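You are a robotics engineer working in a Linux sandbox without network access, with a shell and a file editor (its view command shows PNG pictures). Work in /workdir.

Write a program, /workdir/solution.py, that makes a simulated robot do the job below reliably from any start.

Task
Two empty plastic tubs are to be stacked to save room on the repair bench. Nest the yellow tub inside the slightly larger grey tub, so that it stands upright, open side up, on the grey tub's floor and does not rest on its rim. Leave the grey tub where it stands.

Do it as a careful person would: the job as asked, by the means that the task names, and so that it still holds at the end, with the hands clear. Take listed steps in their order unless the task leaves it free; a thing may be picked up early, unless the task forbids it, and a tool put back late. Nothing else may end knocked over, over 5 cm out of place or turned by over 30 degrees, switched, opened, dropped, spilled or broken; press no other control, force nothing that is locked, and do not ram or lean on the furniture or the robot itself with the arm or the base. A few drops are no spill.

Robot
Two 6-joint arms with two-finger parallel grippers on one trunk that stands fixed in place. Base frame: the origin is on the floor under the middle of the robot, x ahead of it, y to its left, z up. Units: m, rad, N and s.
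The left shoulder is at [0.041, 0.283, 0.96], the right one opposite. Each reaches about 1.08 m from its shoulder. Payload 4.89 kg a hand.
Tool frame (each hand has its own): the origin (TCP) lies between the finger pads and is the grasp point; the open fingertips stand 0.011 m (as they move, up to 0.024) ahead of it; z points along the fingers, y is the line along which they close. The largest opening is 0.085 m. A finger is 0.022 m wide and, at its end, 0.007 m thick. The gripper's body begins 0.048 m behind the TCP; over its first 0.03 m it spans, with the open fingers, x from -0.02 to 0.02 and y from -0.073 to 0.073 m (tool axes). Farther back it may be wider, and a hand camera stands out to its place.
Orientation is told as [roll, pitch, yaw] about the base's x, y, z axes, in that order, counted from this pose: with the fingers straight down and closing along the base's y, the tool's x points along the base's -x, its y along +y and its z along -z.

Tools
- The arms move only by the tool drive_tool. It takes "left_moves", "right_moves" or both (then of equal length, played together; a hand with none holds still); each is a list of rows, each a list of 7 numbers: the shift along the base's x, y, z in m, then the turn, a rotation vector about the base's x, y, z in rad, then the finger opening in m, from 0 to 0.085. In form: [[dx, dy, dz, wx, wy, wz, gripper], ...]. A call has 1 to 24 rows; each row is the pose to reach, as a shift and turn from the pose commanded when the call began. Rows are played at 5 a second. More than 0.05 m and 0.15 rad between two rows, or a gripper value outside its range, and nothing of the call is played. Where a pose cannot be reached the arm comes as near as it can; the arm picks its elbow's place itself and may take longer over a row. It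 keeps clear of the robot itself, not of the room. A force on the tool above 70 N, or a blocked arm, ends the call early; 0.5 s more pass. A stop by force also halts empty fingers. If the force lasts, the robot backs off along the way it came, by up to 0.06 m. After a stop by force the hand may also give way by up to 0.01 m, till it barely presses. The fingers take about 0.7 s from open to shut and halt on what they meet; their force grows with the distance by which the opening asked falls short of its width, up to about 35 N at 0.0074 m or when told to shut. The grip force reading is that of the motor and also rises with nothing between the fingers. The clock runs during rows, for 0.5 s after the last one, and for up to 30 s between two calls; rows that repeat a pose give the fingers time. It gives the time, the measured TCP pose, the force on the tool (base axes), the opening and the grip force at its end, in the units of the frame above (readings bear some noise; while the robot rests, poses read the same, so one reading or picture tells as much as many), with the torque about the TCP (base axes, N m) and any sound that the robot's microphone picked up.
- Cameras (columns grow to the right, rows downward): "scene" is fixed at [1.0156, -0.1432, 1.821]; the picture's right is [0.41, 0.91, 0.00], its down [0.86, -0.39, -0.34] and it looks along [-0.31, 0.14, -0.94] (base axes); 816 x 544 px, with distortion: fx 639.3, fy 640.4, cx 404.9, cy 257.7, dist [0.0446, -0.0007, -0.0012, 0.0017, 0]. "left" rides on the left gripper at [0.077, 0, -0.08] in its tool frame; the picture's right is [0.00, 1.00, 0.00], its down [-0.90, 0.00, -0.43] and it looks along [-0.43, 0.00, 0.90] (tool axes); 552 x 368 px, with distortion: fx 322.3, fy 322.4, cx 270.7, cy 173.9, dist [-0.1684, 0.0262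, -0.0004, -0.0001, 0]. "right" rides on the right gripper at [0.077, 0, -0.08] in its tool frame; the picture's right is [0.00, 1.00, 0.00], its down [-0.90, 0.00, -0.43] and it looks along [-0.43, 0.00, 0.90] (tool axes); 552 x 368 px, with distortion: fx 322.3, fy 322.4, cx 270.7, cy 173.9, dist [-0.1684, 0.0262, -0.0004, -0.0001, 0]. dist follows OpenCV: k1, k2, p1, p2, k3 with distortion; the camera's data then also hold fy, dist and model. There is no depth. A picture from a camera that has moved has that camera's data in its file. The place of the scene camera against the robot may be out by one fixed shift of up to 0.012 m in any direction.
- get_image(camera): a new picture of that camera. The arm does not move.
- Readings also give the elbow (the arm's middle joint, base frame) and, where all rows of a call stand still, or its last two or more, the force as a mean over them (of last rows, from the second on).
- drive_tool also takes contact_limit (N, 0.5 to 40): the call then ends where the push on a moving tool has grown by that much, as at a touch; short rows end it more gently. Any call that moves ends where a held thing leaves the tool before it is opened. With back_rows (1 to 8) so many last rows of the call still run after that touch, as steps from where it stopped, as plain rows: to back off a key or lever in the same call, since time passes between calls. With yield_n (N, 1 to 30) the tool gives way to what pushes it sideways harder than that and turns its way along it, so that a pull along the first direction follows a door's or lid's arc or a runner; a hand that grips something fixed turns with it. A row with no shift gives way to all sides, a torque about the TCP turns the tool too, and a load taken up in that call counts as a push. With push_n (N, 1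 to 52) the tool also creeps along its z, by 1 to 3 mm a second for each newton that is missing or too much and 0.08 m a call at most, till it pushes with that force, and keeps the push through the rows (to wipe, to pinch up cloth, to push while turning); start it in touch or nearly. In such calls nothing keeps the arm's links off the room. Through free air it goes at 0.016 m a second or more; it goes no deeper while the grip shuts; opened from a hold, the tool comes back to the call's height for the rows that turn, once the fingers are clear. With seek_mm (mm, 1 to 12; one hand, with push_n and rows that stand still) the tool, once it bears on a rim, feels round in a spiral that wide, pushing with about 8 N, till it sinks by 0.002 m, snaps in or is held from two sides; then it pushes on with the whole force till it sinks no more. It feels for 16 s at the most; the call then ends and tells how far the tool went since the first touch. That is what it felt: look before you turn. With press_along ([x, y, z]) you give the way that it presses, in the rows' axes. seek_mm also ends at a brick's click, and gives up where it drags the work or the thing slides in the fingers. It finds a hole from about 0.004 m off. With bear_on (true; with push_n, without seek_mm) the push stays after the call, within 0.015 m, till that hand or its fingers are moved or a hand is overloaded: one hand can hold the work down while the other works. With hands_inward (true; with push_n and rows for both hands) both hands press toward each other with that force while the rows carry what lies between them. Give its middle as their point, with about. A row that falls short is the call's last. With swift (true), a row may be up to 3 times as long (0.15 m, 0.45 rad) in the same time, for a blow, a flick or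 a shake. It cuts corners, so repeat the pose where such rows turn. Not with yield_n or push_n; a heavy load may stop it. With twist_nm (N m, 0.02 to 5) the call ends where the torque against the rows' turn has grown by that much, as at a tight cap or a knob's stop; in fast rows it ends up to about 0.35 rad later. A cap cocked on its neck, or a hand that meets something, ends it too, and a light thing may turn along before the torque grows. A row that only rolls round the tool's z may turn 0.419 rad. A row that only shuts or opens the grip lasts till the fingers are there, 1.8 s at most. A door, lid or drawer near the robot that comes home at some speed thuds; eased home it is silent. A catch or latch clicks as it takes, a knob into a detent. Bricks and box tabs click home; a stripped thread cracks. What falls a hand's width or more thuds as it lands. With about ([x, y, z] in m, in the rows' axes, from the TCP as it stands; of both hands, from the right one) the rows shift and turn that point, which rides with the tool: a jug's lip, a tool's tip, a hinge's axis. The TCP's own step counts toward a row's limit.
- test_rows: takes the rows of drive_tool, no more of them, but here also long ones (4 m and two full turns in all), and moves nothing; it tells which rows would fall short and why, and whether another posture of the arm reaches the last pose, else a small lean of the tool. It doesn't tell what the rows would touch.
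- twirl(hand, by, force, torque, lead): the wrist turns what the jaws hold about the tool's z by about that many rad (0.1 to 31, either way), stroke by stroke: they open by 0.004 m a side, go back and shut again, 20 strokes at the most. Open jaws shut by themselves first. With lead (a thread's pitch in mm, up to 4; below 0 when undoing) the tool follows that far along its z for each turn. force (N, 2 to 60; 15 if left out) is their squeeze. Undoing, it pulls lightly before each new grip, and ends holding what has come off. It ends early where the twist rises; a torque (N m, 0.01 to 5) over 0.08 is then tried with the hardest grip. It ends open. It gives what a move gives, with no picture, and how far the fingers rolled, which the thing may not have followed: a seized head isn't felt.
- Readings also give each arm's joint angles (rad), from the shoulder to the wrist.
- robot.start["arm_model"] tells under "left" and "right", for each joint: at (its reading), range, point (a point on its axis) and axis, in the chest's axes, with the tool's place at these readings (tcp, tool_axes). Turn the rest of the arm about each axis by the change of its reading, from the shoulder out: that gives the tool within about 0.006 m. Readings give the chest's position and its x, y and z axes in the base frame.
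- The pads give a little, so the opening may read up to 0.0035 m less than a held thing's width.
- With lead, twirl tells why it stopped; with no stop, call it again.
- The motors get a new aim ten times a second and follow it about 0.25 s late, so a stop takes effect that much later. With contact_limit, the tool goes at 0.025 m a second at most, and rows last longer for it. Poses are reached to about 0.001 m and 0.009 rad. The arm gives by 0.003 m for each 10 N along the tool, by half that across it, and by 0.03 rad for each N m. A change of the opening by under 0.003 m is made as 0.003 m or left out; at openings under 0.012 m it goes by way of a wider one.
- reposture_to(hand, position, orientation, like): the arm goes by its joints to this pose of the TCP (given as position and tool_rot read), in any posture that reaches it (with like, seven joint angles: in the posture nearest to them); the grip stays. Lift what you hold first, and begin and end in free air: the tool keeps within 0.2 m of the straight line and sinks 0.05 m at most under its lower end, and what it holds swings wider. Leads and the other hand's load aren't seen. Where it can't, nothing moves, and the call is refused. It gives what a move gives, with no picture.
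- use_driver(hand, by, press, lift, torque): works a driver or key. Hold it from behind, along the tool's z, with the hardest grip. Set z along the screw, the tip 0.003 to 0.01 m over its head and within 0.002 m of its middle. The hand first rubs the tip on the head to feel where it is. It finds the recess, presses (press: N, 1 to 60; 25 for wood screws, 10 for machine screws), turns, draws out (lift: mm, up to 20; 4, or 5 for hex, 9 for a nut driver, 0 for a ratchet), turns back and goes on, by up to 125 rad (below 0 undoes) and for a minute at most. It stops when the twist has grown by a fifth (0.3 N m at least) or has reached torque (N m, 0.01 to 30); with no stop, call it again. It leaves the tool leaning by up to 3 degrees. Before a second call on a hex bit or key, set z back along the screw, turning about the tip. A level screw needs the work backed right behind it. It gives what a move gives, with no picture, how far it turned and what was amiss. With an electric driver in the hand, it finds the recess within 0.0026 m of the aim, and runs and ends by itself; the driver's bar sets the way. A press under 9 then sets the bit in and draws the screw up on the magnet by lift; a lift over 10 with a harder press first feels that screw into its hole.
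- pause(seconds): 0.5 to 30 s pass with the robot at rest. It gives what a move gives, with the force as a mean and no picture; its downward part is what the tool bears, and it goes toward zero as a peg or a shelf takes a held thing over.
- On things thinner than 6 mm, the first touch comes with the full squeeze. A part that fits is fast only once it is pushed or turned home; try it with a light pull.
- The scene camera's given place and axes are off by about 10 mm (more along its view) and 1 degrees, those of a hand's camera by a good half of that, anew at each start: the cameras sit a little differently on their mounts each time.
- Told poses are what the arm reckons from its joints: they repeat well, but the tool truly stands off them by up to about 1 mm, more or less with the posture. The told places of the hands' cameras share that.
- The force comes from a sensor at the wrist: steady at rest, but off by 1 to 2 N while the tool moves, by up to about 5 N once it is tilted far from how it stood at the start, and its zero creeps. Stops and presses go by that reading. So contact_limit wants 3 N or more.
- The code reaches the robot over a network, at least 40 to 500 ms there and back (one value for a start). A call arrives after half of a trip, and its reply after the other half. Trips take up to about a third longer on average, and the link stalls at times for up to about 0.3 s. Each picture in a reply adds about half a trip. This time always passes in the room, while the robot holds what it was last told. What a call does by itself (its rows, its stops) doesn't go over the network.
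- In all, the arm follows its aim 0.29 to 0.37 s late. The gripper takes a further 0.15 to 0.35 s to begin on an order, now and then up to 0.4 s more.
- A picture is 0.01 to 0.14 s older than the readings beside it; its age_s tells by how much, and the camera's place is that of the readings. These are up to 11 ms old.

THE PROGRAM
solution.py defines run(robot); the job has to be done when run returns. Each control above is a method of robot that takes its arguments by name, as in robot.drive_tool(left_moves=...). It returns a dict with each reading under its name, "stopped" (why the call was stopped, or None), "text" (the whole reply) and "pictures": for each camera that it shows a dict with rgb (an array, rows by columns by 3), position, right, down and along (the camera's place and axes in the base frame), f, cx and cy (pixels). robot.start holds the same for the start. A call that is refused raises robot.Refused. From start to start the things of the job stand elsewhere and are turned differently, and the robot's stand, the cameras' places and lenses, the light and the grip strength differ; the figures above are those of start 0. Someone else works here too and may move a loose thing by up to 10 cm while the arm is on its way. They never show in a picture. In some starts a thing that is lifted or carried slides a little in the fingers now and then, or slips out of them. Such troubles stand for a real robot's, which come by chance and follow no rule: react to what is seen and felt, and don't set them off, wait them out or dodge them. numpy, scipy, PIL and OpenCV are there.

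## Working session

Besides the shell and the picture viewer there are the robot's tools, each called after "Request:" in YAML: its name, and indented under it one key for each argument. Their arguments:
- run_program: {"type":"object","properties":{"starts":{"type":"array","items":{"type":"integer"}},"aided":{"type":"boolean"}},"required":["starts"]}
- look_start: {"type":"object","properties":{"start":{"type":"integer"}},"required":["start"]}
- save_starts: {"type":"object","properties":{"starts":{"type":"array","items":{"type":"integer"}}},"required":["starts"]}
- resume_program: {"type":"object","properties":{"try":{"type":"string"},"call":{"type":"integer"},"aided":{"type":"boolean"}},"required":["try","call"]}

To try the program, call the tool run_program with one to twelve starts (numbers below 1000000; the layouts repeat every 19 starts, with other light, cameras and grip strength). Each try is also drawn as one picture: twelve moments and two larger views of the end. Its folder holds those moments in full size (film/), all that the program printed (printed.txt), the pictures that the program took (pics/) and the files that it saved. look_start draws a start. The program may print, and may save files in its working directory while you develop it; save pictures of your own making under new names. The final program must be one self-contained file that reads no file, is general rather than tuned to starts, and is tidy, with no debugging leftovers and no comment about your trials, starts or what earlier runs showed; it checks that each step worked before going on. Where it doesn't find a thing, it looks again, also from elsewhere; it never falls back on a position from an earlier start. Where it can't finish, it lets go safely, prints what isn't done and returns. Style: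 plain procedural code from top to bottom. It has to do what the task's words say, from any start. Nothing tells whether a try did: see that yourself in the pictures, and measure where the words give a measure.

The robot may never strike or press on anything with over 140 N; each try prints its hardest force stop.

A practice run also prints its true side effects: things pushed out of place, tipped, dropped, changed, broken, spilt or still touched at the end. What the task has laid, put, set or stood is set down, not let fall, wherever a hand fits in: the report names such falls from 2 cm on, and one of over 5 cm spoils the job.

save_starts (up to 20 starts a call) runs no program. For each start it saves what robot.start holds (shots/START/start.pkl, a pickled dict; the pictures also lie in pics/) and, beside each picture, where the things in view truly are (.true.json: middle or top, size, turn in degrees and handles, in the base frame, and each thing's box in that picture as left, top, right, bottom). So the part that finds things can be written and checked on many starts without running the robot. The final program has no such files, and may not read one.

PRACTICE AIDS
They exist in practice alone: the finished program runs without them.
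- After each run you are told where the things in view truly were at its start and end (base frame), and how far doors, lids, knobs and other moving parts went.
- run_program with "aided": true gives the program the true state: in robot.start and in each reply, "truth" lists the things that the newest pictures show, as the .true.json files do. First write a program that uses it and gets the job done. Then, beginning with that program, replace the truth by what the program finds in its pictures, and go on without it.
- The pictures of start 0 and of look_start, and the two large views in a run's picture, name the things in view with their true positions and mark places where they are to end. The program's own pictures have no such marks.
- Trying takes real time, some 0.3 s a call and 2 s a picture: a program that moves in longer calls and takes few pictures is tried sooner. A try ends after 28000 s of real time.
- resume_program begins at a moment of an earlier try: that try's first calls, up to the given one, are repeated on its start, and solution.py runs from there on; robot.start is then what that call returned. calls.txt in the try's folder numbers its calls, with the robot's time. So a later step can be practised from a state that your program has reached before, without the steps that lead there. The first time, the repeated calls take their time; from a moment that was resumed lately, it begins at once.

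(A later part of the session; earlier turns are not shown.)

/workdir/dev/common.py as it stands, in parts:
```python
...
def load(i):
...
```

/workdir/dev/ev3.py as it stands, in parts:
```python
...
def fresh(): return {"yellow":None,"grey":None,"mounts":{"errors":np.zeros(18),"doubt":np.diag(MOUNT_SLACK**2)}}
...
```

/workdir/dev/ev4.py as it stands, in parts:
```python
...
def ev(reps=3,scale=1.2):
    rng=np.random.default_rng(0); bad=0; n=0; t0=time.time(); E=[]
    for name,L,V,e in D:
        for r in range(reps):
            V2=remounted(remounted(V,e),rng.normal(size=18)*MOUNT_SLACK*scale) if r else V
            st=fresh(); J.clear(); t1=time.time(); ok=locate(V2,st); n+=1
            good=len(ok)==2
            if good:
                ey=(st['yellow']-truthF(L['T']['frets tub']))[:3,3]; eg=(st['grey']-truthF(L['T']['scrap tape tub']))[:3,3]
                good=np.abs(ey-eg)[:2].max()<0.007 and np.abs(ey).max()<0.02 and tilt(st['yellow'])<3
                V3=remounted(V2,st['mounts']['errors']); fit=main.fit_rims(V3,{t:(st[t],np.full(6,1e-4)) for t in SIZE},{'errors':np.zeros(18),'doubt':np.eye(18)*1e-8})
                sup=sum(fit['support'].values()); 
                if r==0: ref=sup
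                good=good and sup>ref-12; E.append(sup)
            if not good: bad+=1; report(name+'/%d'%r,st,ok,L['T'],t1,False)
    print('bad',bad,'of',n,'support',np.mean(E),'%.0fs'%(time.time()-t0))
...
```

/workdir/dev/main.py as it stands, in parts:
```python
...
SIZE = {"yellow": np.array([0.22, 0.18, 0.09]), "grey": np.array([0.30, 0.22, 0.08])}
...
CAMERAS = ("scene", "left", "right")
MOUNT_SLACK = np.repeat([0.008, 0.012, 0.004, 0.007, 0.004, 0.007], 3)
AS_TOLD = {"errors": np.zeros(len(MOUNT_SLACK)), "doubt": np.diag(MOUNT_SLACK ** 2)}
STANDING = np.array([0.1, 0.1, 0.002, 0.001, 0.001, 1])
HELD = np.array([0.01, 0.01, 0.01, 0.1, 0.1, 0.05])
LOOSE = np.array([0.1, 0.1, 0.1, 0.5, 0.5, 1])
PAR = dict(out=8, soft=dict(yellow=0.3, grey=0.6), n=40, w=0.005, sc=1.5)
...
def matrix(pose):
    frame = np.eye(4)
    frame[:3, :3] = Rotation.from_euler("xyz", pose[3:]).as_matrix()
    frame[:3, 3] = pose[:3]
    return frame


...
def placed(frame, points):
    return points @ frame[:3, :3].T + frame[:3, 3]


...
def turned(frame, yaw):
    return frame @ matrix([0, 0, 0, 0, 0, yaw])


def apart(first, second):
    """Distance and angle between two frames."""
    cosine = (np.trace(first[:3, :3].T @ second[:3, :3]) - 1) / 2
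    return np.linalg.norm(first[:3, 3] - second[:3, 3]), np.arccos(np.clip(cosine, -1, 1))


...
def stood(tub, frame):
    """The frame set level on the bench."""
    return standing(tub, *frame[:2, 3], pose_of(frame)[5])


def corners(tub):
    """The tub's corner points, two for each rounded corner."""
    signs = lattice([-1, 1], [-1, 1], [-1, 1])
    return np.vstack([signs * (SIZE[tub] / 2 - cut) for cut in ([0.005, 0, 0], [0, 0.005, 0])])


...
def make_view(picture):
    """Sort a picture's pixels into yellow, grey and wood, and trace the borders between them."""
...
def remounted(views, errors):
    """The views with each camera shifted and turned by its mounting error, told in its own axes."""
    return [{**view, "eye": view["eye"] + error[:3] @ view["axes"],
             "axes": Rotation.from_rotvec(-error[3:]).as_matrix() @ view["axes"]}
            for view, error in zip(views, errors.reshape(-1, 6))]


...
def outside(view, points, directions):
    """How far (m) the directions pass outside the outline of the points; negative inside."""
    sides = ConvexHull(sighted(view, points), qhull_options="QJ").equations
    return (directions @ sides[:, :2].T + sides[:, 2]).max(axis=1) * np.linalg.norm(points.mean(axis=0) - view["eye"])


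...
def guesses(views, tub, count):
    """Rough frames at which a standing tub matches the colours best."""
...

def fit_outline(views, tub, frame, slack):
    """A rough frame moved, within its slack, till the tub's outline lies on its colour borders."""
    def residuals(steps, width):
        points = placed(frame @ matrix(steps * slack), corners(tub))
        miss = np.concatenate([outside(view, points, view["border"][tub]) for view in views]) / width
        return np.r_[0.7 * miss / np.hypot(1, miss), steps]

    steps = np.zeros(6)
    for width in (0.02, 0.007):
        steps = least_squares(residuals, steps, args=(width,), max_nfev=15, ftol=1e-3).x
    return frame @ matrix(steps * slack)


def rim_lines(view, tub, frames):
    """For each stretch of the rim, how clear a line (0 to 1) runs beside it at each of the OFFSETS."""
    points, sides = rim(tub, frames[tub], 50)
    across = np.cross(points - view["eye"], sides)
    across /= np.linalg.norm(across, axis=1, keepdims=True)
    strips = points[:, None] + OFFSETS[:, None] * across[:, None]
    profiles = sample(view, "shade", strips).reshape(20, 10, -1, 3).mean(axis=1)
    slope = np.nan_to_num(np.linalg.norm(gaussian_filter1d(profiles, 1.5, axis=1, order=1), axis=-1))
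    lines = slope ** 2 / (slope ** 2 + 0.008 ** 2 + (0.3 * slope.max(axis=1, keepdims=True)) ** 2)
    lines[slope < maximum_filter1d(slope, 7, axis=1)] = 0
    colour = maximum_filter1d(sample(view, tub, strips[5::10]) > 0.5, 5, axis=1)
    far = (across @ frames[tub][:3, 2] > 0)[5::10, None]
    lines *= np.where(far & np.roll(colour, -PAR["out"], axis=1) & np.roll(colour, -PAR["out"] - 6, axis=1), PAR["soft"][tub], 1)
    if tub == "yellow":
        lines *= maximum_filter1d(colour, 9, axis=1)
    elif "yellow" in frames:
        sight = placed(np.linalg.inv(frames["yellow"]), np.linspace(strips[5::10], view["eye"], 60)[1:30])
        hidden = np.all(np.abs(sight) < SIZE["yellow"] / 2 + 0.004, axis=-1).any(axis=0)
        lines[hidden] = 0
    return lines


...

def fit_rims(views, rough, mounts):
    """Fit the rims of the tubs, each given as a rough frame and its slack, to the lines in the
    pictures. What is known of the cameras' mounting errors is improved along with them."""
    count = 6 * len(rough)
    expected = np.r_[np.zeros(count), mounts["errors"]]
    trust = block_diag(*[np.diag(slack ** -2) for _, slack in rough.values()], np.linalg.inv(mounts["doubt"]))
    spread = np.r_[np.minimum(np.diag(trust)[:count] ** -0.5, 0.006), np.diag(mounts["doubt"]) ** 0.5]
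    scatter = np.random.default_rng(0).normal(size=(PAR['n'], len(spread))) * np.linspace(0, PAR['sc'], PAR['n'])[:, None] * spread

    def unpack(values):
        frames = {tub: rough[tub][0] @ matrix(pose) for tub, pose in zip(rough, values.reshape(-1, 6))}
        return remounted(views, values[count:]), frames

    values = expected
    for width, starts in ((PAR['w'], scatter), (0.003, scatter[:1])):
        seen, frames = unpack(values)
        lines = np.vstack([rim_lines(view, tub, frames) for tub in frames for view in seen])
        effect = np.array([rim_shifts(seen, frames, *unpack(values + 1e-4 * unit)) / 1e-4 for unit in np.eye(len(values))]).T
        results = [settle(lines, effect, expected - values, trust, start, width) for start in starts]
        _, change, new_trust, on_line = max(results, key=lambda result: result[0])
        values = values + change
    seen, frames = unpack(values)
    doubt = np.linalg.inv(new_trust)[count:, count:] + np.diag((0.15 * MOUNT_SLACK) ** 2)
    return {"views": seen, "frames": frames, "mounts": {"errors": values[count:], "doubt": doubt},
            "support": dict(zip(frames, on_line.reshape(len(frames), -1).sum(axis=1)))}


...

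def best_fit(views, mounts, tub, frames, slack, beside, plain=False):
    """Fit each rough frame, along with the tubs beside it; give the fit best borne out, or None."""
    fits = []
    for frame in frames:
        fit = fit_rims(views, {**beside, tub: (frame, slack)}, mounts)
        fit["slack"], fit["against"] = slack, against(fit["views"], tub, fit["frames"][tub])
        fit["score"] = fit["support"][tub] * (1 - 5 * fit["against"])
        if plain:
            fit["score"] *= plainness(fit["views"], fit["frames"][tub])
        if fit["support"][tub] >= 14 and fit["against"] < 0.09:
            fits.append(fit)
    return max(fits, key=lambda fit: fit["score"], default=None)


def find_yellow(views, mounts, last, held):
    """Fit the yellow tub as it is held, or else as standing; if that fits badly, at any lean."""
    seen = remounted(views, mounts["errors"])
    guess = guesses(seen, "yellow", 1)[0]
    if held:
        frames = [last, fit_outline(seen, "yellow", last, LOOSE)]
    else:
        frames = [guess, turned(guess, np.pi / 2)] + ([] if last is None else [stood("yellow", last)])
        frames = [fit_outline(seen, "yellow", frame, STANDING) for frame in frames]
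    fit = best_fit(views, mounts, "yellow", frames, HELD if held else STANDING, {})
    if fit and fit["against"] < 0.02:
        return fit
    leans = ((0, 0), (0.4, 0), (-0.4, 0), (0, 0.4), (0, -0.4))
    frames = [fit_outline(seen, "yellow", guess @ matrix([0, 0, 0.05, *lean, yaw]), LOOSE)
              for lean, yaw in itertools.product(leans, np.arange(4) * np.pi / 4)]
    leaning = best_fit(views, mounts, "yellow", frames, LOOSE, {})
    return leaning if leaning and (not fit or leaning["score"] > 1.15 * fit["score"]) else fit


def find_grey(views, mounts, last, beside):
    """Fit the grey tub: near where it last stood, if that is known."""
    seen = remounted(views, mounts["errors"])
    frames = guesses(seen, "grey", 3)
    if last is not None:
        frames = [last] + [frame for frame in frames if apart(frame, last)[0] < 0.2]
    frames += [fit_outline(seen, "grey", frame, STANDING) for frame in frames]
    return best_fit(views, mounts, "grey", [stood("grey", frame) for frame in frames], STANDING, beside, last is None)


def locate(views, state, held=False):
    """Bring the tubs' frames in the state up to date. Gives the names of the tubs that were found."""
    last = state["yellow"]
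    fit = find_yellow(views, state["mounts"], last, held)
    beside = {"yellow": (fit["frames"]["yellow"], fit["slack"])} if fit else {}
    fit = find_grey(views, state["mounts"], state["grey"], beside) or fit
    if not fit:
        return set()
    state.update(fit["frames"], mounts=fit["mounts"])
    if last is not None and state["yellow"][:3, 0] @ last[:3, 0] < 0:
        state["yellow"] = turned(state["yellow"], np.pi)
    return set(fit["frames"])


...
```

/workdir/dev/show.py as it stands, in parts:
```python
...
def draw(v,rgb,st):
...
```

```bash
cd /workdir/dev && timeout 560 python ev4.py 2>&1 | cut -c1-260
```

```text
004_start10:1/1   {'yellow', 'grey'} [ 6 -7  0] yaw -0.1 tilt 0.0/0 [ 7 -9  3] yaw -0.3 1.2s y60/0.002 y32/0.226 g8/0.109 g53/0.002 g10/0.092 g10/0.019 g48/0.000 g14/0.088
004_start10:1/2   {'yellow', 'grey'} [ 3 -2  0] yaw -0.2 tilt 0.0/0 [ 3 -3  2] yaw -0.4 1.2s y60/0.002 y34/0.226 g54/0.002 g9/0.019 g13/0.087 g54/0.002 g6/0.058 g9/0.089
004_start10:22/1   {'yellow', 'grey'} [ 3 11 12] yaw 1.3 tilt 8.2/0 [7 4 1] yaw -0.6 2.8s y43/0.137 y34/0.231 y30/0.056 y27/0.066 y30/0.227 y21/0.181 y25/0.078 y23/0.084 y28/0.225 y25/0.214 y36/0.107 y22/0.107
004_start5:1/2   {'yellow', 'grey'} [ 5 -4 -1] yaw -1.1 tilt 0.0/0 [ 4 -7  0] yaw -0.5 1.3s y59/0.002 y27/0.243 g53/0.012 g18/0.001 g21/0.000 g53/0.012 g18/0.000 g22/0.000
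004_start5:5/1   {'grey'} None [ -2 -23   0] yaw 0.5 2.5s y26/0.170 y31/0.204 y42/0.118 y24/0.215 y18/0.260 y24/0.203 y9/0.174 y15/0.198 y22/0.381 y20/0.194 y28/0.180 y15/0.183
004_start5:5/2   {'grey'} None [ 14 -33   0] yaw 0.1 2.5s y17/0.163 y29/0.232 y31/0.173 y22/0.221 y25/0.261 y23/0.229 y41/0.117 y18/0.204 y19/0.325 y23/0.210 y26/0.210 y29/0.197
005_start0:9/2   {'yellow', 'grey'} [-2 -4  0] yaw -0.8 tilt 0.0/0 [-2 -4  1] yaw -0.6 2.9s y60/0.045 y35/0.201 y60/0.036 y43/0.069 y22/0.302 y28/0.262 y43/0.065 y44/0.059 y19/0.271 y19/0.258 y18/0.197 y12/0.161
005_start1:1/2   {'grey'} None [  7 -50   3] yaw 0.8 2.5s y37/0.180 y22/0.230 y27/0.157 y20/0.226 y24/0.214 y22/0.291 y15/0.201 y19/0.257 y24/0.212 y24/0.115 y28/0.165 y25/0.104
005_start1:6/2   {'yellow', 'grey'} [-1 -3 -1] yaw -0.4 tilt 0.0/0 [-1 -2  0] yaw -0.1 2.9s y56/0.050 y16/0.211 y60/0.050 y60/0.049 y14/0.363 y19/0.190 y30/0.183 y29/0.113 y17/0.381 y21/0.224 y34/0.069 y38/0.081
005_start11:1/1   {'yellow', 'grey'} [-9  4  2] yaw -0.6 tilt 0.0/0 [-15   2   1] yaw -0.3 2.9s y40/0.027 y19/0.244 y41/0.027 y19/0.119 y13/0.219 y37/0.019 y21/0.090 y14/0.281 y22/0.169 y19/0.181 y40/0.032 y40/0.031
005_start13:1/1   {'yellow', 'grey'} [  5 -15 -10] yaw -1.2 tilt 3.9/0 [  1 -18  -1] yaw -0.5 3.0s y28/0.240 y44/0.144 y30/0.267 y24/0.308 y35/0.062 y37/0.119 y16/0.302 y27/0.365 y43/0.235 y34/0.094 y21/0.203 y26/0.377
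005_start13:9/1   {'yellow', 'grey'} [-4  0  0] yaw -0.1 tilt 0.0/0 [-5 -2  1] yaw -0.3 3.3s y51/0.058 y35/0.198 y39/0.061 y21/0.166 y26/0.255 y44/0.056 y22/0.163 y18/0.127 y25/0.240 y32/0.062 y30/0.063 y22/0.178
005_start18:5/1   {'yellow', 'grey'} [-5 -6  3] yaw -0.5 tilt 1.3/0 [-6 -4  3] yaw -0.4 3.2s y47/0.062 y35/0.208 y40/0.036 y38/0.053 y26/0.270 y21/0.194 y37/0.032 y40/0.055 y13/0.511 y26/0.097 y36/0.109 y37/0.110
005_start18:5/2   {'yellow', 'grey'} [ 6 -5 -2] yaw -0.4 tilt 0.0/0 [ 5 -5 -1] yaw 0.1 3.3s y60/0.051 y39/0.174 y47/0.032 y46/0.031 y27/0.257 y37/0.124 y40/0.082 y40/0.081 y27/0.247 y37/0.133 y46/0.031 y41/0.090
005_start4:1/2   {'yellow', 'grey'} [ 0  2 -2] yaw 0.2 tilt 0.0/0 [-1 -1 -1] yaw -0.0 1.3s y57/0.020 y27/0.209 g29/0.080 g52/0.012 g9/0.174 g23/0.134 g51/0.012 g10/0.900
005_start6:5/1   {'yellow', 'grey'} [ 9 -3 -1] yaw -0.6 tilt 0.0/0 [ 9 -3 -1] yaw -0.5 2.9s y58/0.034 y16/0.178 y39/0.109 y36/0.095 y26/0.244 y22/0.195 y36/0.094 y36/0.094 y18/0.361 y18/0.177 y39/0.110 y38/0.092
005_start7:14/2   {'yellow', 'grey'} [0 8 2] yaw -0.3 tilt 0.0/0 [0 8 1] yaw -0.1 2.9s y60/0.047 y36/0.224 y56/0.033 y34/0.059 y27/0.268 y20/0.177 y36/0.094 y36/0.095 y28/0.266 y30/0.047 y37/0.123 y36/0.122
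005_start8:1/1   {'yellow', 'grey'} [2 4 3] yaw -0.2 tilt 0.0/0 [2 3 1] yaw -0.1 1.2s y56/0.004 y17/0.187 g58/0.011 g10/0.159 g10/0.081 g58/0.011 g8/0.871 g10/0.033
bad 18 of 84 support 93.87654320987654 165s
```

```bash
cd /workdir/dev && cp main.py main_v3.py && python - <<'E'
s=open('main.py').read()
a=s.index('def fit_outline'); b=s.index('def rim_lines')
s=s[:a]+'''def fit_outline(views, mounts, tub, frame, slack):
    """Move a rough frame and the cameras, within their slack, till the tub's outline lies on its
    colour borders. Gives the frame and the cameras' mounting errors."""
    mount_slack = np.linalg.cholesky(mounts["doubt"])

    def unpack(steps):
        return frame @ matrix(steps[:6] * slack), mounts["errors"] + mount_slack @ steps[6:]

    def residuals(steps, width):
        moved, errors = unpack(steps)
        points = placed(moved, corners(tub))
        miss = np.concatenate([outside(view, points, view["border"][tub]) for view in remounted(views, errors)]) / width
        return np.r_[PAR["ow"] * miss / np.hypot(1, miss), steps]

    steps = np.zeros(6 + len(mount_slack))
    for width in (0.02, 0.007):
        steps = least_squares(residuals, steps, args=(width,), max_nfev=10, ftol=1e-3).x
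    return unpack(steps)


'''+s[b:]
s=s.replace("def fit_rims(views, rough, mounts):","def fit_rims(views, mounts, rough, errors):")
s=s.replace("    values = expected\n","    values = np.r_[np.zeros(count), errors]\n")
s=s.replace('''def best_fit(views, mounts, tub, frames, slack, beside, plain=False):''','''def best_fit(views, mounts, tub, starts, slack, beside, plain=False):''')
s=s.replace('''    for frame in frames:
        fit = fit_rims(views, {**beside, tub: (frame, slack)}, mounts)''','''    for frame, errors in starts:
        fit = fit_rims(views, mounts, {**beside, tub: (frame, slack)}, errors)''')
a=s.index('def find_yellow'); b=s.index('    if not fit:\n        return set()')
s=s[:a]+'''def find_yellow(views, mounts, last, held):
    """Fit the yellow tub as it is held, or else as standing; if that fits badly, at any lean."""
    guess = guesses(remounted(views, mounts["errors"]), "yellow", 1)[0]
    if held:
        starts = [(last, mounts["errors"]), fit_outline(views, mounts, "yellow", last, LOOSE)]
    else:
        frames = [guess, turned(guess, np.pi / 2)] + ([] if last is None else [stood("yellow", last)])
        starts = [fit_outline(views, mounts, "yellow", frame, STANDING) for frame in frames]
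    fit = best_fit(views, mounts, "yellow", starts, HELD if held else STANDING, {})
    if fit and fit["against"] < 0.02:
        return fit
    leans = ((0, 0), (0.4, 0), (-0.4, 0), (0, 0.4), (0, -0.4))
    starts = [fit_outline(views, mounts, "yellow", guess @ matrix([0, 0, 0.05, *lean, yaw]), LOOSE)
              for lean, yaw in itertools.product(leans, np.arange(4) * np.pi / 4)]
    leaning = best_fit(views, mounts, "yellow", starts, LOOSE, {})
    return leaning if leaning and (not fit or leaning["score"] > 1.15 * fit["score"]) else fit


def find_grey(views, mounts, last, yellow_fit):
    """Fit the grey tub, together with the yellow one: near where it last stood, if that is known."""
    known = yellow_fit["mounts"] if yellow_fit else mounts
    beside = {"yellow": (yellow_fit["frames"]["yellow"], yellow_fit["slack"])} if yellow_fit else {}
    frames = guesses(remounted(views, known["errors"]), "grey", 3)
    if last is not None:
        frames = [last] + [frame for frame in frames if apart(frame, last)[0] < 0.2]
    frames += [fit_outline(views, known, "grey", frame, STANDING)[0] for frame in frames]
    starts = [(stood("grey", frame), known["errors"]) for frame in frames]
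    return best_fit(views, mounts, "grey", starts, STANDING, beside, last is None)


def locate(views, state, held=False):
    """Bring the tubs' frames in the state up to date. Gives the names of the tubs that were found."""
    last = state["yellow"]
    fit = find_yellow(views, state["mounts"], last, held)
    fit = find_grey(views, state["mounts"], state["grey"], fit) or fit
'''+s[b:]
s=s.replace("sc=1.5)","sc=1.5, ow=0.7)")
open('main.py','w').write(s)
s=open('ev4.py').read()
s=s.replace("main.fit_rims(V3,{t:(st[t],np.full(6,1e-4)) for t in SIZE},{'errors':np.zeros(18),'doubt':np.eye(18)*1e-8})","main.fit_rims(V3,{'errors':np.zeros(18),'doubt':np.eye(18)*1e-8},{t:(st[t],np.full(6,1e-4)) for t in SIZE},np.zeros(18))")
open('ev4.py','w').write(s)
E
OMP_NUM_THREADS=1 timeout 570 python ev4.py 2>&1 | cut -c1-260
```

```text
004_start10:1/1   {'grey', 'yellow'} [ 9 -4  1] yaw 0.2 tilt 0.0/0 [10 -4  2] yaw -0.1 1.6s y60/0.002 y26/0.216 g52/0.000 g8/0.792 g10/0.085 g53/0.000 g11/0.019 g10/0.105
004_start10:1/2   {'grey', 'yellow'} [ 5 -1 -1] yaw 0.1 tilt 0.0/0 [ 5 -1  1] yaw -0.2 1.5s y60/0.004 y31/0.222 g54/0.002 g10/0.018 g10/0.152 g54/0.001 g10/0.018 g18/0.274
004_start5:1/2   {'grey', 'yellow'} [ 6 -1  0] yaw -0.5 tilt 0.0/0 [ 5 -3  0] yaw -0.2 1.6s y59/0.002 y27/0.251 g53/0.012 g13/0.034 g7/0.261 g53/0.012 g13/0.020 g11/0.365
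004_start5:5/1   {'grey', 'yellow'} [10  8 -2] yaw 0.2 tilt 0.0/0 [11  7  0] yaw 0.5 4.9s y51/0.035 y31/0.207 y42/0.103 y16/0.143 y26/0.258 y21/0.272 y40/0.120 y25/0.173 y18/0.257 y16/0.260 y20/0.164 y15/0.251
005_start1:6/2   {'grey', 'yellow'} [-1 -3 -1] yaw -0.4 tilt 0.0/0 [-1 -2 -1] yaw 0.0 5.4s y59/0.051 y16/0.209 y33/0.068 y48/0.051 y28/0.294 y24/0.221 y30/0.129 y29/0.133 y22/0.324 y17/0.208 y34/0.073 y33/0.097
005_start13:9/1   {'grey', 'yellow'} [-4 -1 -1] yaw -0.4 tilt 0.0/0 [-5 -2  1] yaw -0.3 5.3s y52/0.058 y35/0.214 y30/0.097 y23/0.095 y18/0.219 y21/0.155 y30/0.152 y30/0.094 y19/0.217 y33/0.055 y29/0.091 y24/0.147
005_start18:5/1   {'grey', 'yellow'} [-6 -5  3] yaw -1.1 tilt 0.0/0 [-7 -5  2] yaw -0.5 6.2s y59/0.024 y38/0.217 y38/0.043 y39/0.062 y25/0.253 y25/0.186 y35/0.055 y39/0.056 y15/0.489 y21/0.126 y39/0.093 y29/0.062
005_start18:5/2   {'grey', 'yellow'} [ 7 -2 -2] yaw 0.1 tilt 0.0/0 [ 7 -2 -1] yaw 0.3 5.7s y59/0.044 y38/0.175 y35/0.093 y38/0.077 y30/0.254 y24/0.174 y35/0.087 y38/0.027 y22/0.343 y26/0.103 y40/0.089 y45/0.046
005_start2:1/1   {'grey', 'yellow'} [ 0 -4  1] yaw 0.1 tilt 0.0/0 [ 0 -3  1] yaw -0.2 1.8s y50/0.005 y24/0.388 g55/0.010 g22/0.001 g11/0.201 g56/0.010 g23/0.005 g24/0.572
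005_start4:1/2   {'grey', 'yellow'} [0 5 1] yaw 0.5 tilt 0.0/0 [0 3 0] yaw 0.2 1.5s y55/0.017 y22/0.193 g27/0.029 g52/0.012 g15/0.201 g28/0.028 g52/0.012 g16/0.517
005_start6:1/2   {'grey', 'yellow'} [-2  4  2] yaw -0.5 tilt 0.0/0 [-1  2  1] yaw 0.0 1.5s y55/0.010 y22/0.251 g17/0.063 g57/0.005 g15/0.229 g17/0.200 g56/0.005 g24/0.397
005_start6:5/1   {'grey', 'yellow'} [10 -1 -1] yaw -0.3 tilt 0.0/0 [10 -2 -1] yaw -0.4 4.5s y58/0.034 y37/0.230 y37/0.097 y38/0.045 y25/0.245 y26/0.154 y36/0.093 y38/0.045 y21/0.218 y18/0.231 y37/0.092 y49/0.060
005_start7:14/2   {'grey', 'yellow'} [0 6 0] yaw -0.4 tilt 0.0/0 [-1  7  1] yaw -0.0 4.6s y59/0.047 y34/0.265 y44/0.055 y41/0.032 y21/0.261 y19/0.156 y37/0.108 y41/0.037 y20/0.254 y18/0.157 y25/0.092 y45/0.037
005_start8:1/1   {'grey', 'yellow'} [2 2 0] yaw -0.1 tilt 0.0/0 [2 2 0] yaw -0.1 1.5s y55/0.003 y23/0.189 g59/0.008 g10/0.282 g12/0.081 g59/0.009 g3/0.894 g12/0.016
bad 14 of 84 support 95.8452380952381 244s
```

```bash
cd /workdir/dev && cat > t5.py <<'E'
from ev4 import *
from show import draw
rng=np.random.default_rng(0); rows=[]
for name,L,V,e in D:
    for r in range(3):
        V2=remounted(remounted(V,e),rng.normal(size=18)*MOUNT_SLACK*1.2) if r else V
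        if name+'/%d'%r in sys.argv[1:]:
            fit=find_yellow(V2,AS_TOLD,None,False); print(name,r,fit['support'],fit['against'])
            st=dict(yellow=fit['frames']['yellow'],grey=None)
            d=[draw(v,L['pics'][c]['rgb'],st) for c,v in zip(CAMERAS,fit['views'])]
            rows.append(np.hstack([cv2.resize(x,(552,368),interpolation=cv2.INTER_AREA) for x in d]))
cv2.imwrite('/tmp/s.png',np.vstack(rows))
E
python t5.py 005_start1:6/2 005_start7:14/2 005_start13:9/1
```

```text
005_start1:6 2 {'yellow': np.int64(59)} 0.051014492753623186
005_start13:9 1 {'yellow': np.int64(52)} 0.05761843790012804
005_start7:14 2 {'yellow': np.int64(59)} 0.046849757673667204
```

View /tmp/s.png

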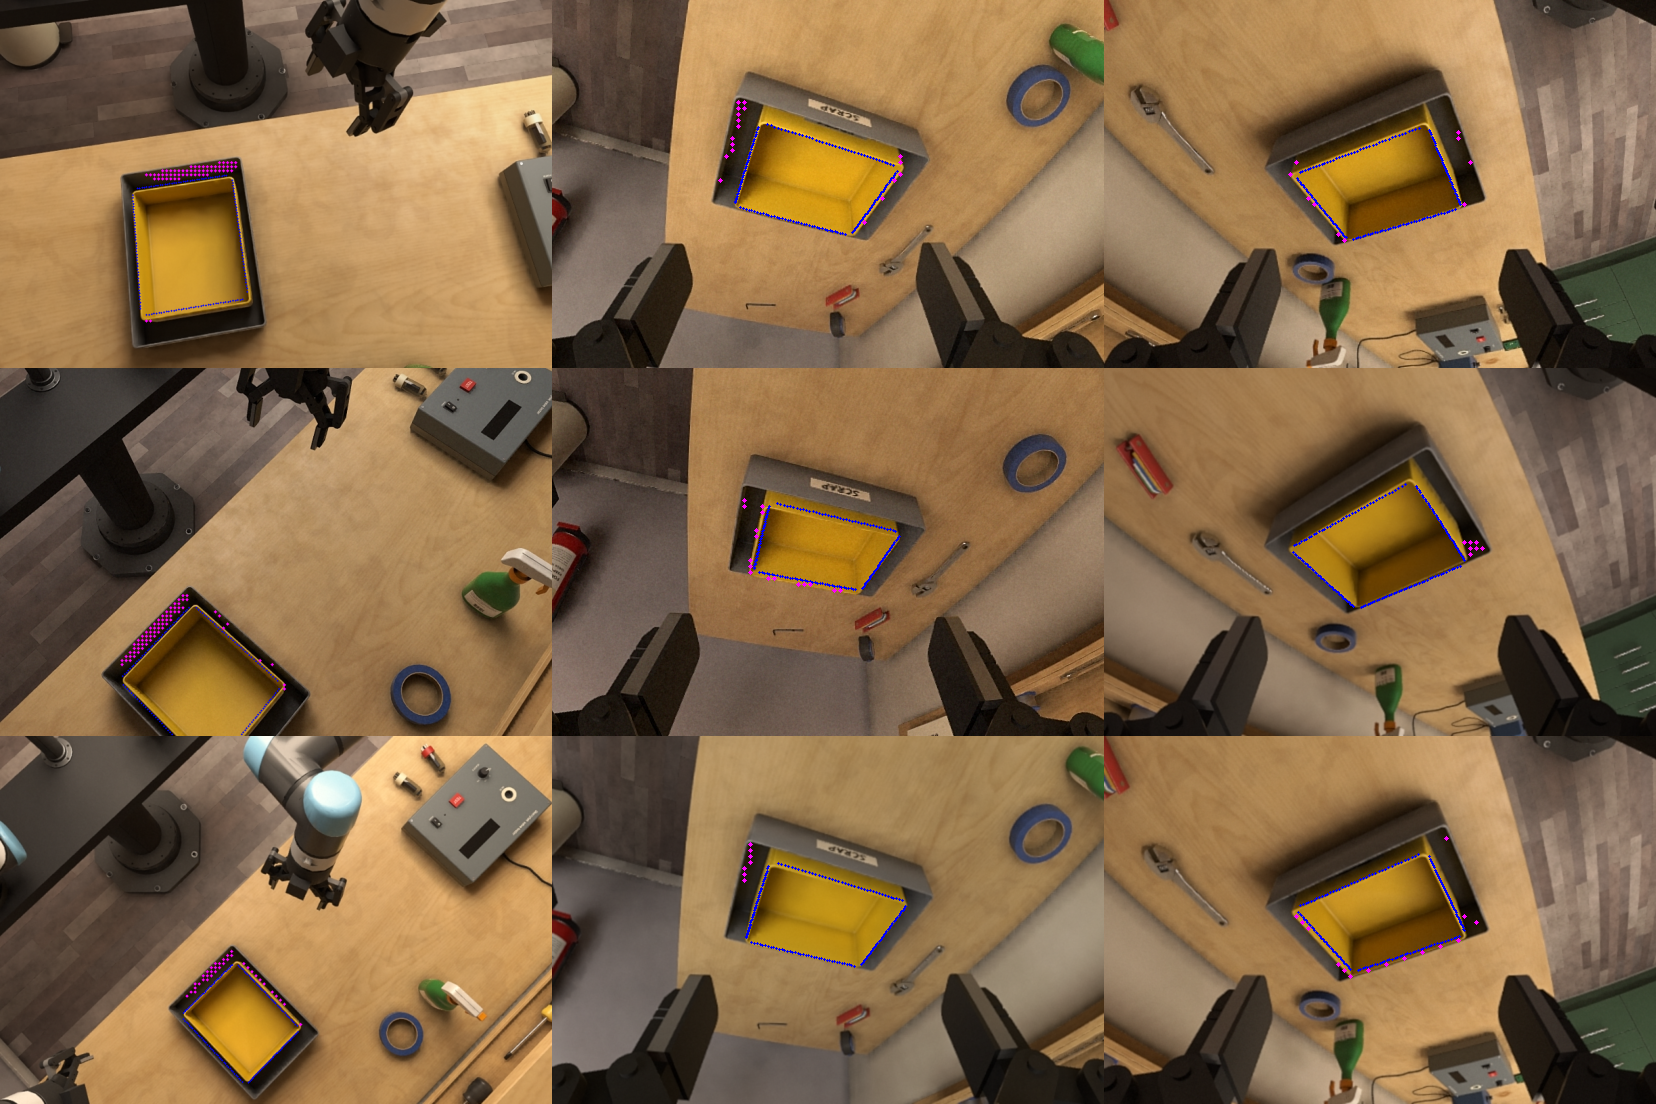

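```bash
cd /workdir/dev && cat > t6.py <<'E'
from ev3 import *
from show import px
import glob
F=[];Tt=[]
for f in sorted(glob.glob('/workdir/runs/00[45]*/log.pkl')):
    LL=pickle.load(open(f,'rb'))
    for k in (2,len(LL)-2,len(LL)-1):
        L=LL[k]; V=[make_view(L['pics'][c]) for c in CAMERAS]
        st=fresh(); st['yellow']=L['y']; st['grey']=L['g']; st['mounts']=LL[-1].get('mounts',AS_TOLD)
        if len(locate(V,st,L['held']))<2: print('miss',f,k); continue
        out=[]
        for c,v in zip(CAMERAS,remounted(V,st['mounts']['errors'])):
            r,g,b=cv2.split(cv2.GaussianBlur(np.float32(L['pics'][c]['rgb']),(0,0),0.8)); li=r+g+b+15
            P=6*np.argwhere(v['yellow'][::6,::6])
            if not len(P): continue
            d=outside(v,placed(st['yellow'],corners('yellow')),v['area']['yellow'])
            feat=np.c_[li[P[:,0],P[:,1]],((g-b)-0.7*(r-g))[P[:,0],P[:,1]],(r-b)[P[:,0],P[:,1]]]
            fa=feat[(d>0.004)&(d<0.15)]; tr=feat[d<-0.003]; F.append(fa); Tt.append(tr)
            out.append('%s F%d %s T%d %s'%(c[0],len(fa),np.percentile(fa[:,2],[50,90]).round() if len(fa) else '',len(tr),np.percentile(tr[:,2],[1,5]).round() if len(tr) else ''))
        if k!=2 or 0: print(f.split('/')[-2],k,' | '.join(out))
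F=np.vstack(F);Tt=np.vstack(Tt)
for j in range(3):
    print(np.percentile(F[:,j],[10,50,75,90,95]).round(1),np.percentile(Tt[:,j],[0.1,0.5,1,2,5,10]).round(1))
E
OMP_NUM_THREADS=1 python t6.py | cut -c1-200
```

```text
004_start0 11 s F25 [23. 39.] T814 [46. 54.] | l F0  T406 [65. 85.] | r F8 [140. 153.] T2236 [44. 52.]
004_start0 12 s F45 [32. 36.] T678 [53. 62.] | l F1 [29. 29.] T293 [ 97. 121.] | r F1 [20. 20.] T399 [27. 42.]
004_start10 21 s F35 [36. 82.] T941 [55. 63.] | l F124 [34. 38.] T2063 [61. 69.] | r F1 [33. 33.] T274 [40. 50.]
004_start10 22 s F38 [28. 39.] T1000 [64. 73.] | l F17 [33. 45.] T391 [84. 99.] | r F2 [22. 23.] T375 [35. 50.]
004_start11 10 s F0  T165 [42. 58.] | l F2 [52. 53.] T257 [64. 77.] | r F136 [27. 41.] T1750 [44. 66.]
004_start11 11 s F0  T453 [59. 92.] | l F2 [34. 44.] T324 [65. 84.] | r F4 [26. 49.] T380 [28. 39.]
004_start13 22 s F0  T444 [48. 65.] | l F0  T418 [ 83. 104.] | r F0  T1999 [68. 80.]
004_start13 23 s F0  T626 [53. 66.] | l F0  T426 [82. 98.] | r F0  T183 [72. 78.]
miss /workdir/runs/004_start18/log.pkl 2
004_start18 32 s F33 [26. 27.] T804 [45. 56.] | l F34 [29. 31.] T1875 [47. 54.] | r F1 [30. 30.] T266 [32. 40.]
004_start18 33 s F29 [27. 29.] T835 [50. 61.] | l F2 [26. 28.] T374 [61. 73.] | r F0  T385 [32. 42.]
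004_start2 10 s F0  T528 [55. 85.] | l F4 [20. 22.] T381 [21. 63.] | r F0  T2592 [47. 58.]
004_start2 11 s F0  T665 [56. 85.] | l F2 [21. 22.] T277 [75. 95.] | r F4 [24. 25.] T395 [32. 45.]
004_start5 4 s F12 [26. 33.] T814 [49. 56.] | l F0  T368 [62. 83.] | r F21 [178. 189.] T2473 [53. 61.]
004_start5 5 s F40 [31. 39.] T728 [58. 66.] | l F4 [30. 59.] T281 [75. 98.] | r F7 [29. 70.] T384 [36. 54.]
005_start0 8 s F10 [28. 38.] T817 [46. 54.] | l F0  T392 [ 82. 106.] | r F0  T2174 [43. 49.]
005_start0 9 s F51 [31. 38.] T677 [52. 62.] | l F1 [34. 34.] T288 [100. 125.] | r F6 [23. 29.] T397 [30. 45.]
005_start1 5 s F29 [45. 52.] T1001 [56. 64.] | l F0  T2274 [53. 71.] | r F0  T391 [47. 60.]
005_start1 6 s F79 [33. 44.] T812 [62. 73.] | l F13 [30. 34.] T377 [ 88. 101.] | r F4 [28. 31.] T382 [37. 50.]
005_start11 12 s F0  T442 [ 60. 100.] | l F0  T373 [56. 76.] | r F84 [ 90. 133.] T2168 [45. 53.]
005_start11 13 s F0  T452 [64. 97.] | l F2 [41. 42.] T287 [75. 92.] | r F6 [25. 36.] T383 [32. 46.]
005_start13 8 s F18 [38. 54.] T908 [44. 51.] | l F0  T358 [55. 73.] | r F2 [102. 109.] T2470 [49. 54.]
005_start13 9 s F72 [32. 40.] T743 [51. 59.] | l F2 [24. 25.] T282 [71. 96.] | r F8 [24. 29.] T398 [31. 44.]
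005_start18 4 s F15 [34. 37.] T971 [43. 52.] | l F9 [58. 71.] T2313 [46. 49.] | r F0  T392 [40. 49.]
005_start18 5 s F36 [27. 31.] T828 [49. 62.] | l F3 [28. 28.] T382 [64. 75.] | r F2 [38. 50.] T381 [32. 40.]
005_start2 9 s F0  T564 [50. 82.] | l F0  T357 [34. 74.] | r F0  T2745 [50. 63.]
005_start2 10 s F0  T660 [56. 85.] | l F2 [23. 24.] T272 [74. 96.] | r F4 [27. 41.] T405 [28. 40.]
005_start3 8 s F2 [55. 58.] T382 [67. 83.] | l F0  T372 [55. 93.] | r F35 [139. 181.] T2468 [51. 69.]
005_start3 9 s F29 [33. 45.] T327 [68. 89.] | l F1 [64. 64.] T250 [ 80. 105.] | r F8 [30. 33.] T402 [42. 59.]
005_start4 8 s F18 [42. 59.] T670 [40. 48.] | l F0  T348 [41. 74.] | r F0  T2473 [43. 60.]
005_start4 9 s F59 [21. 34.] T574 [48. 57.] | l F1 [22. 22.] T277 [76. 94.] | r F6 [36. 51.] T391 [28. 41.]
005_start6 4 s F41 [37. 47.] T973 [41. 52.] | l F69 [112. 123.] T2373 [44. 53.] | r F1 [31. 31.] T355 [40. 52.]
005_start6 5 s F51 [26. 32.] T799 [52. 71.] | l F6 [33. 34.] T373 [80. 92.] | r F4 [27. 30.] T379 [31. 44.]
005_start7 13 s F1 [21. 21.] T473 [57. 68.] | l F0  T393 [58. 86.] | r F1 [92. 92.] T2366 [49. 60.]
005_start7 14 s F46 [28. 48.] T414 [71. 80.] | l F9 [23. 34.] T336 [73. 93.] | r F5 [28. 33.] T379 [33. 52.]
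005_start8 4 s F0  T666 [58. 65.] | l F0  T405 [ 77. 109.] | r F0  T2453 [56. 69.]
005_start8 5 s F15 [26. 28.] T586 [65. 73.] | l F0  T291 [103. 122.] | r F3 [23. 23.] T402 [32. 53.]
005_start9 6 s F1 [64. 64.] T463 [58. 73.] | l F0  T321 [ 76. 103.] | r F0  T2428 [55. 61.]
005_start9 7 s F11 [26. 32.] T420 [68. 80.] | l F0  T251 [ 92. 112.] | r F2 [27. 30.] T408 [34. 53.]
[ 64.1 105.5 157.9 239.7 353.2] [ 73.3  89.3  96.2 104.2 119.5 137.6]
[ 7.7 13.8 23.3 46.2 60.5] [ 9.  11.  12.2 14.  17.6 22.3]
[ 22.1  35.6  59.  115.4 143.2] [29.1 42.3 47.9 52.8 61.7 71.2]
```

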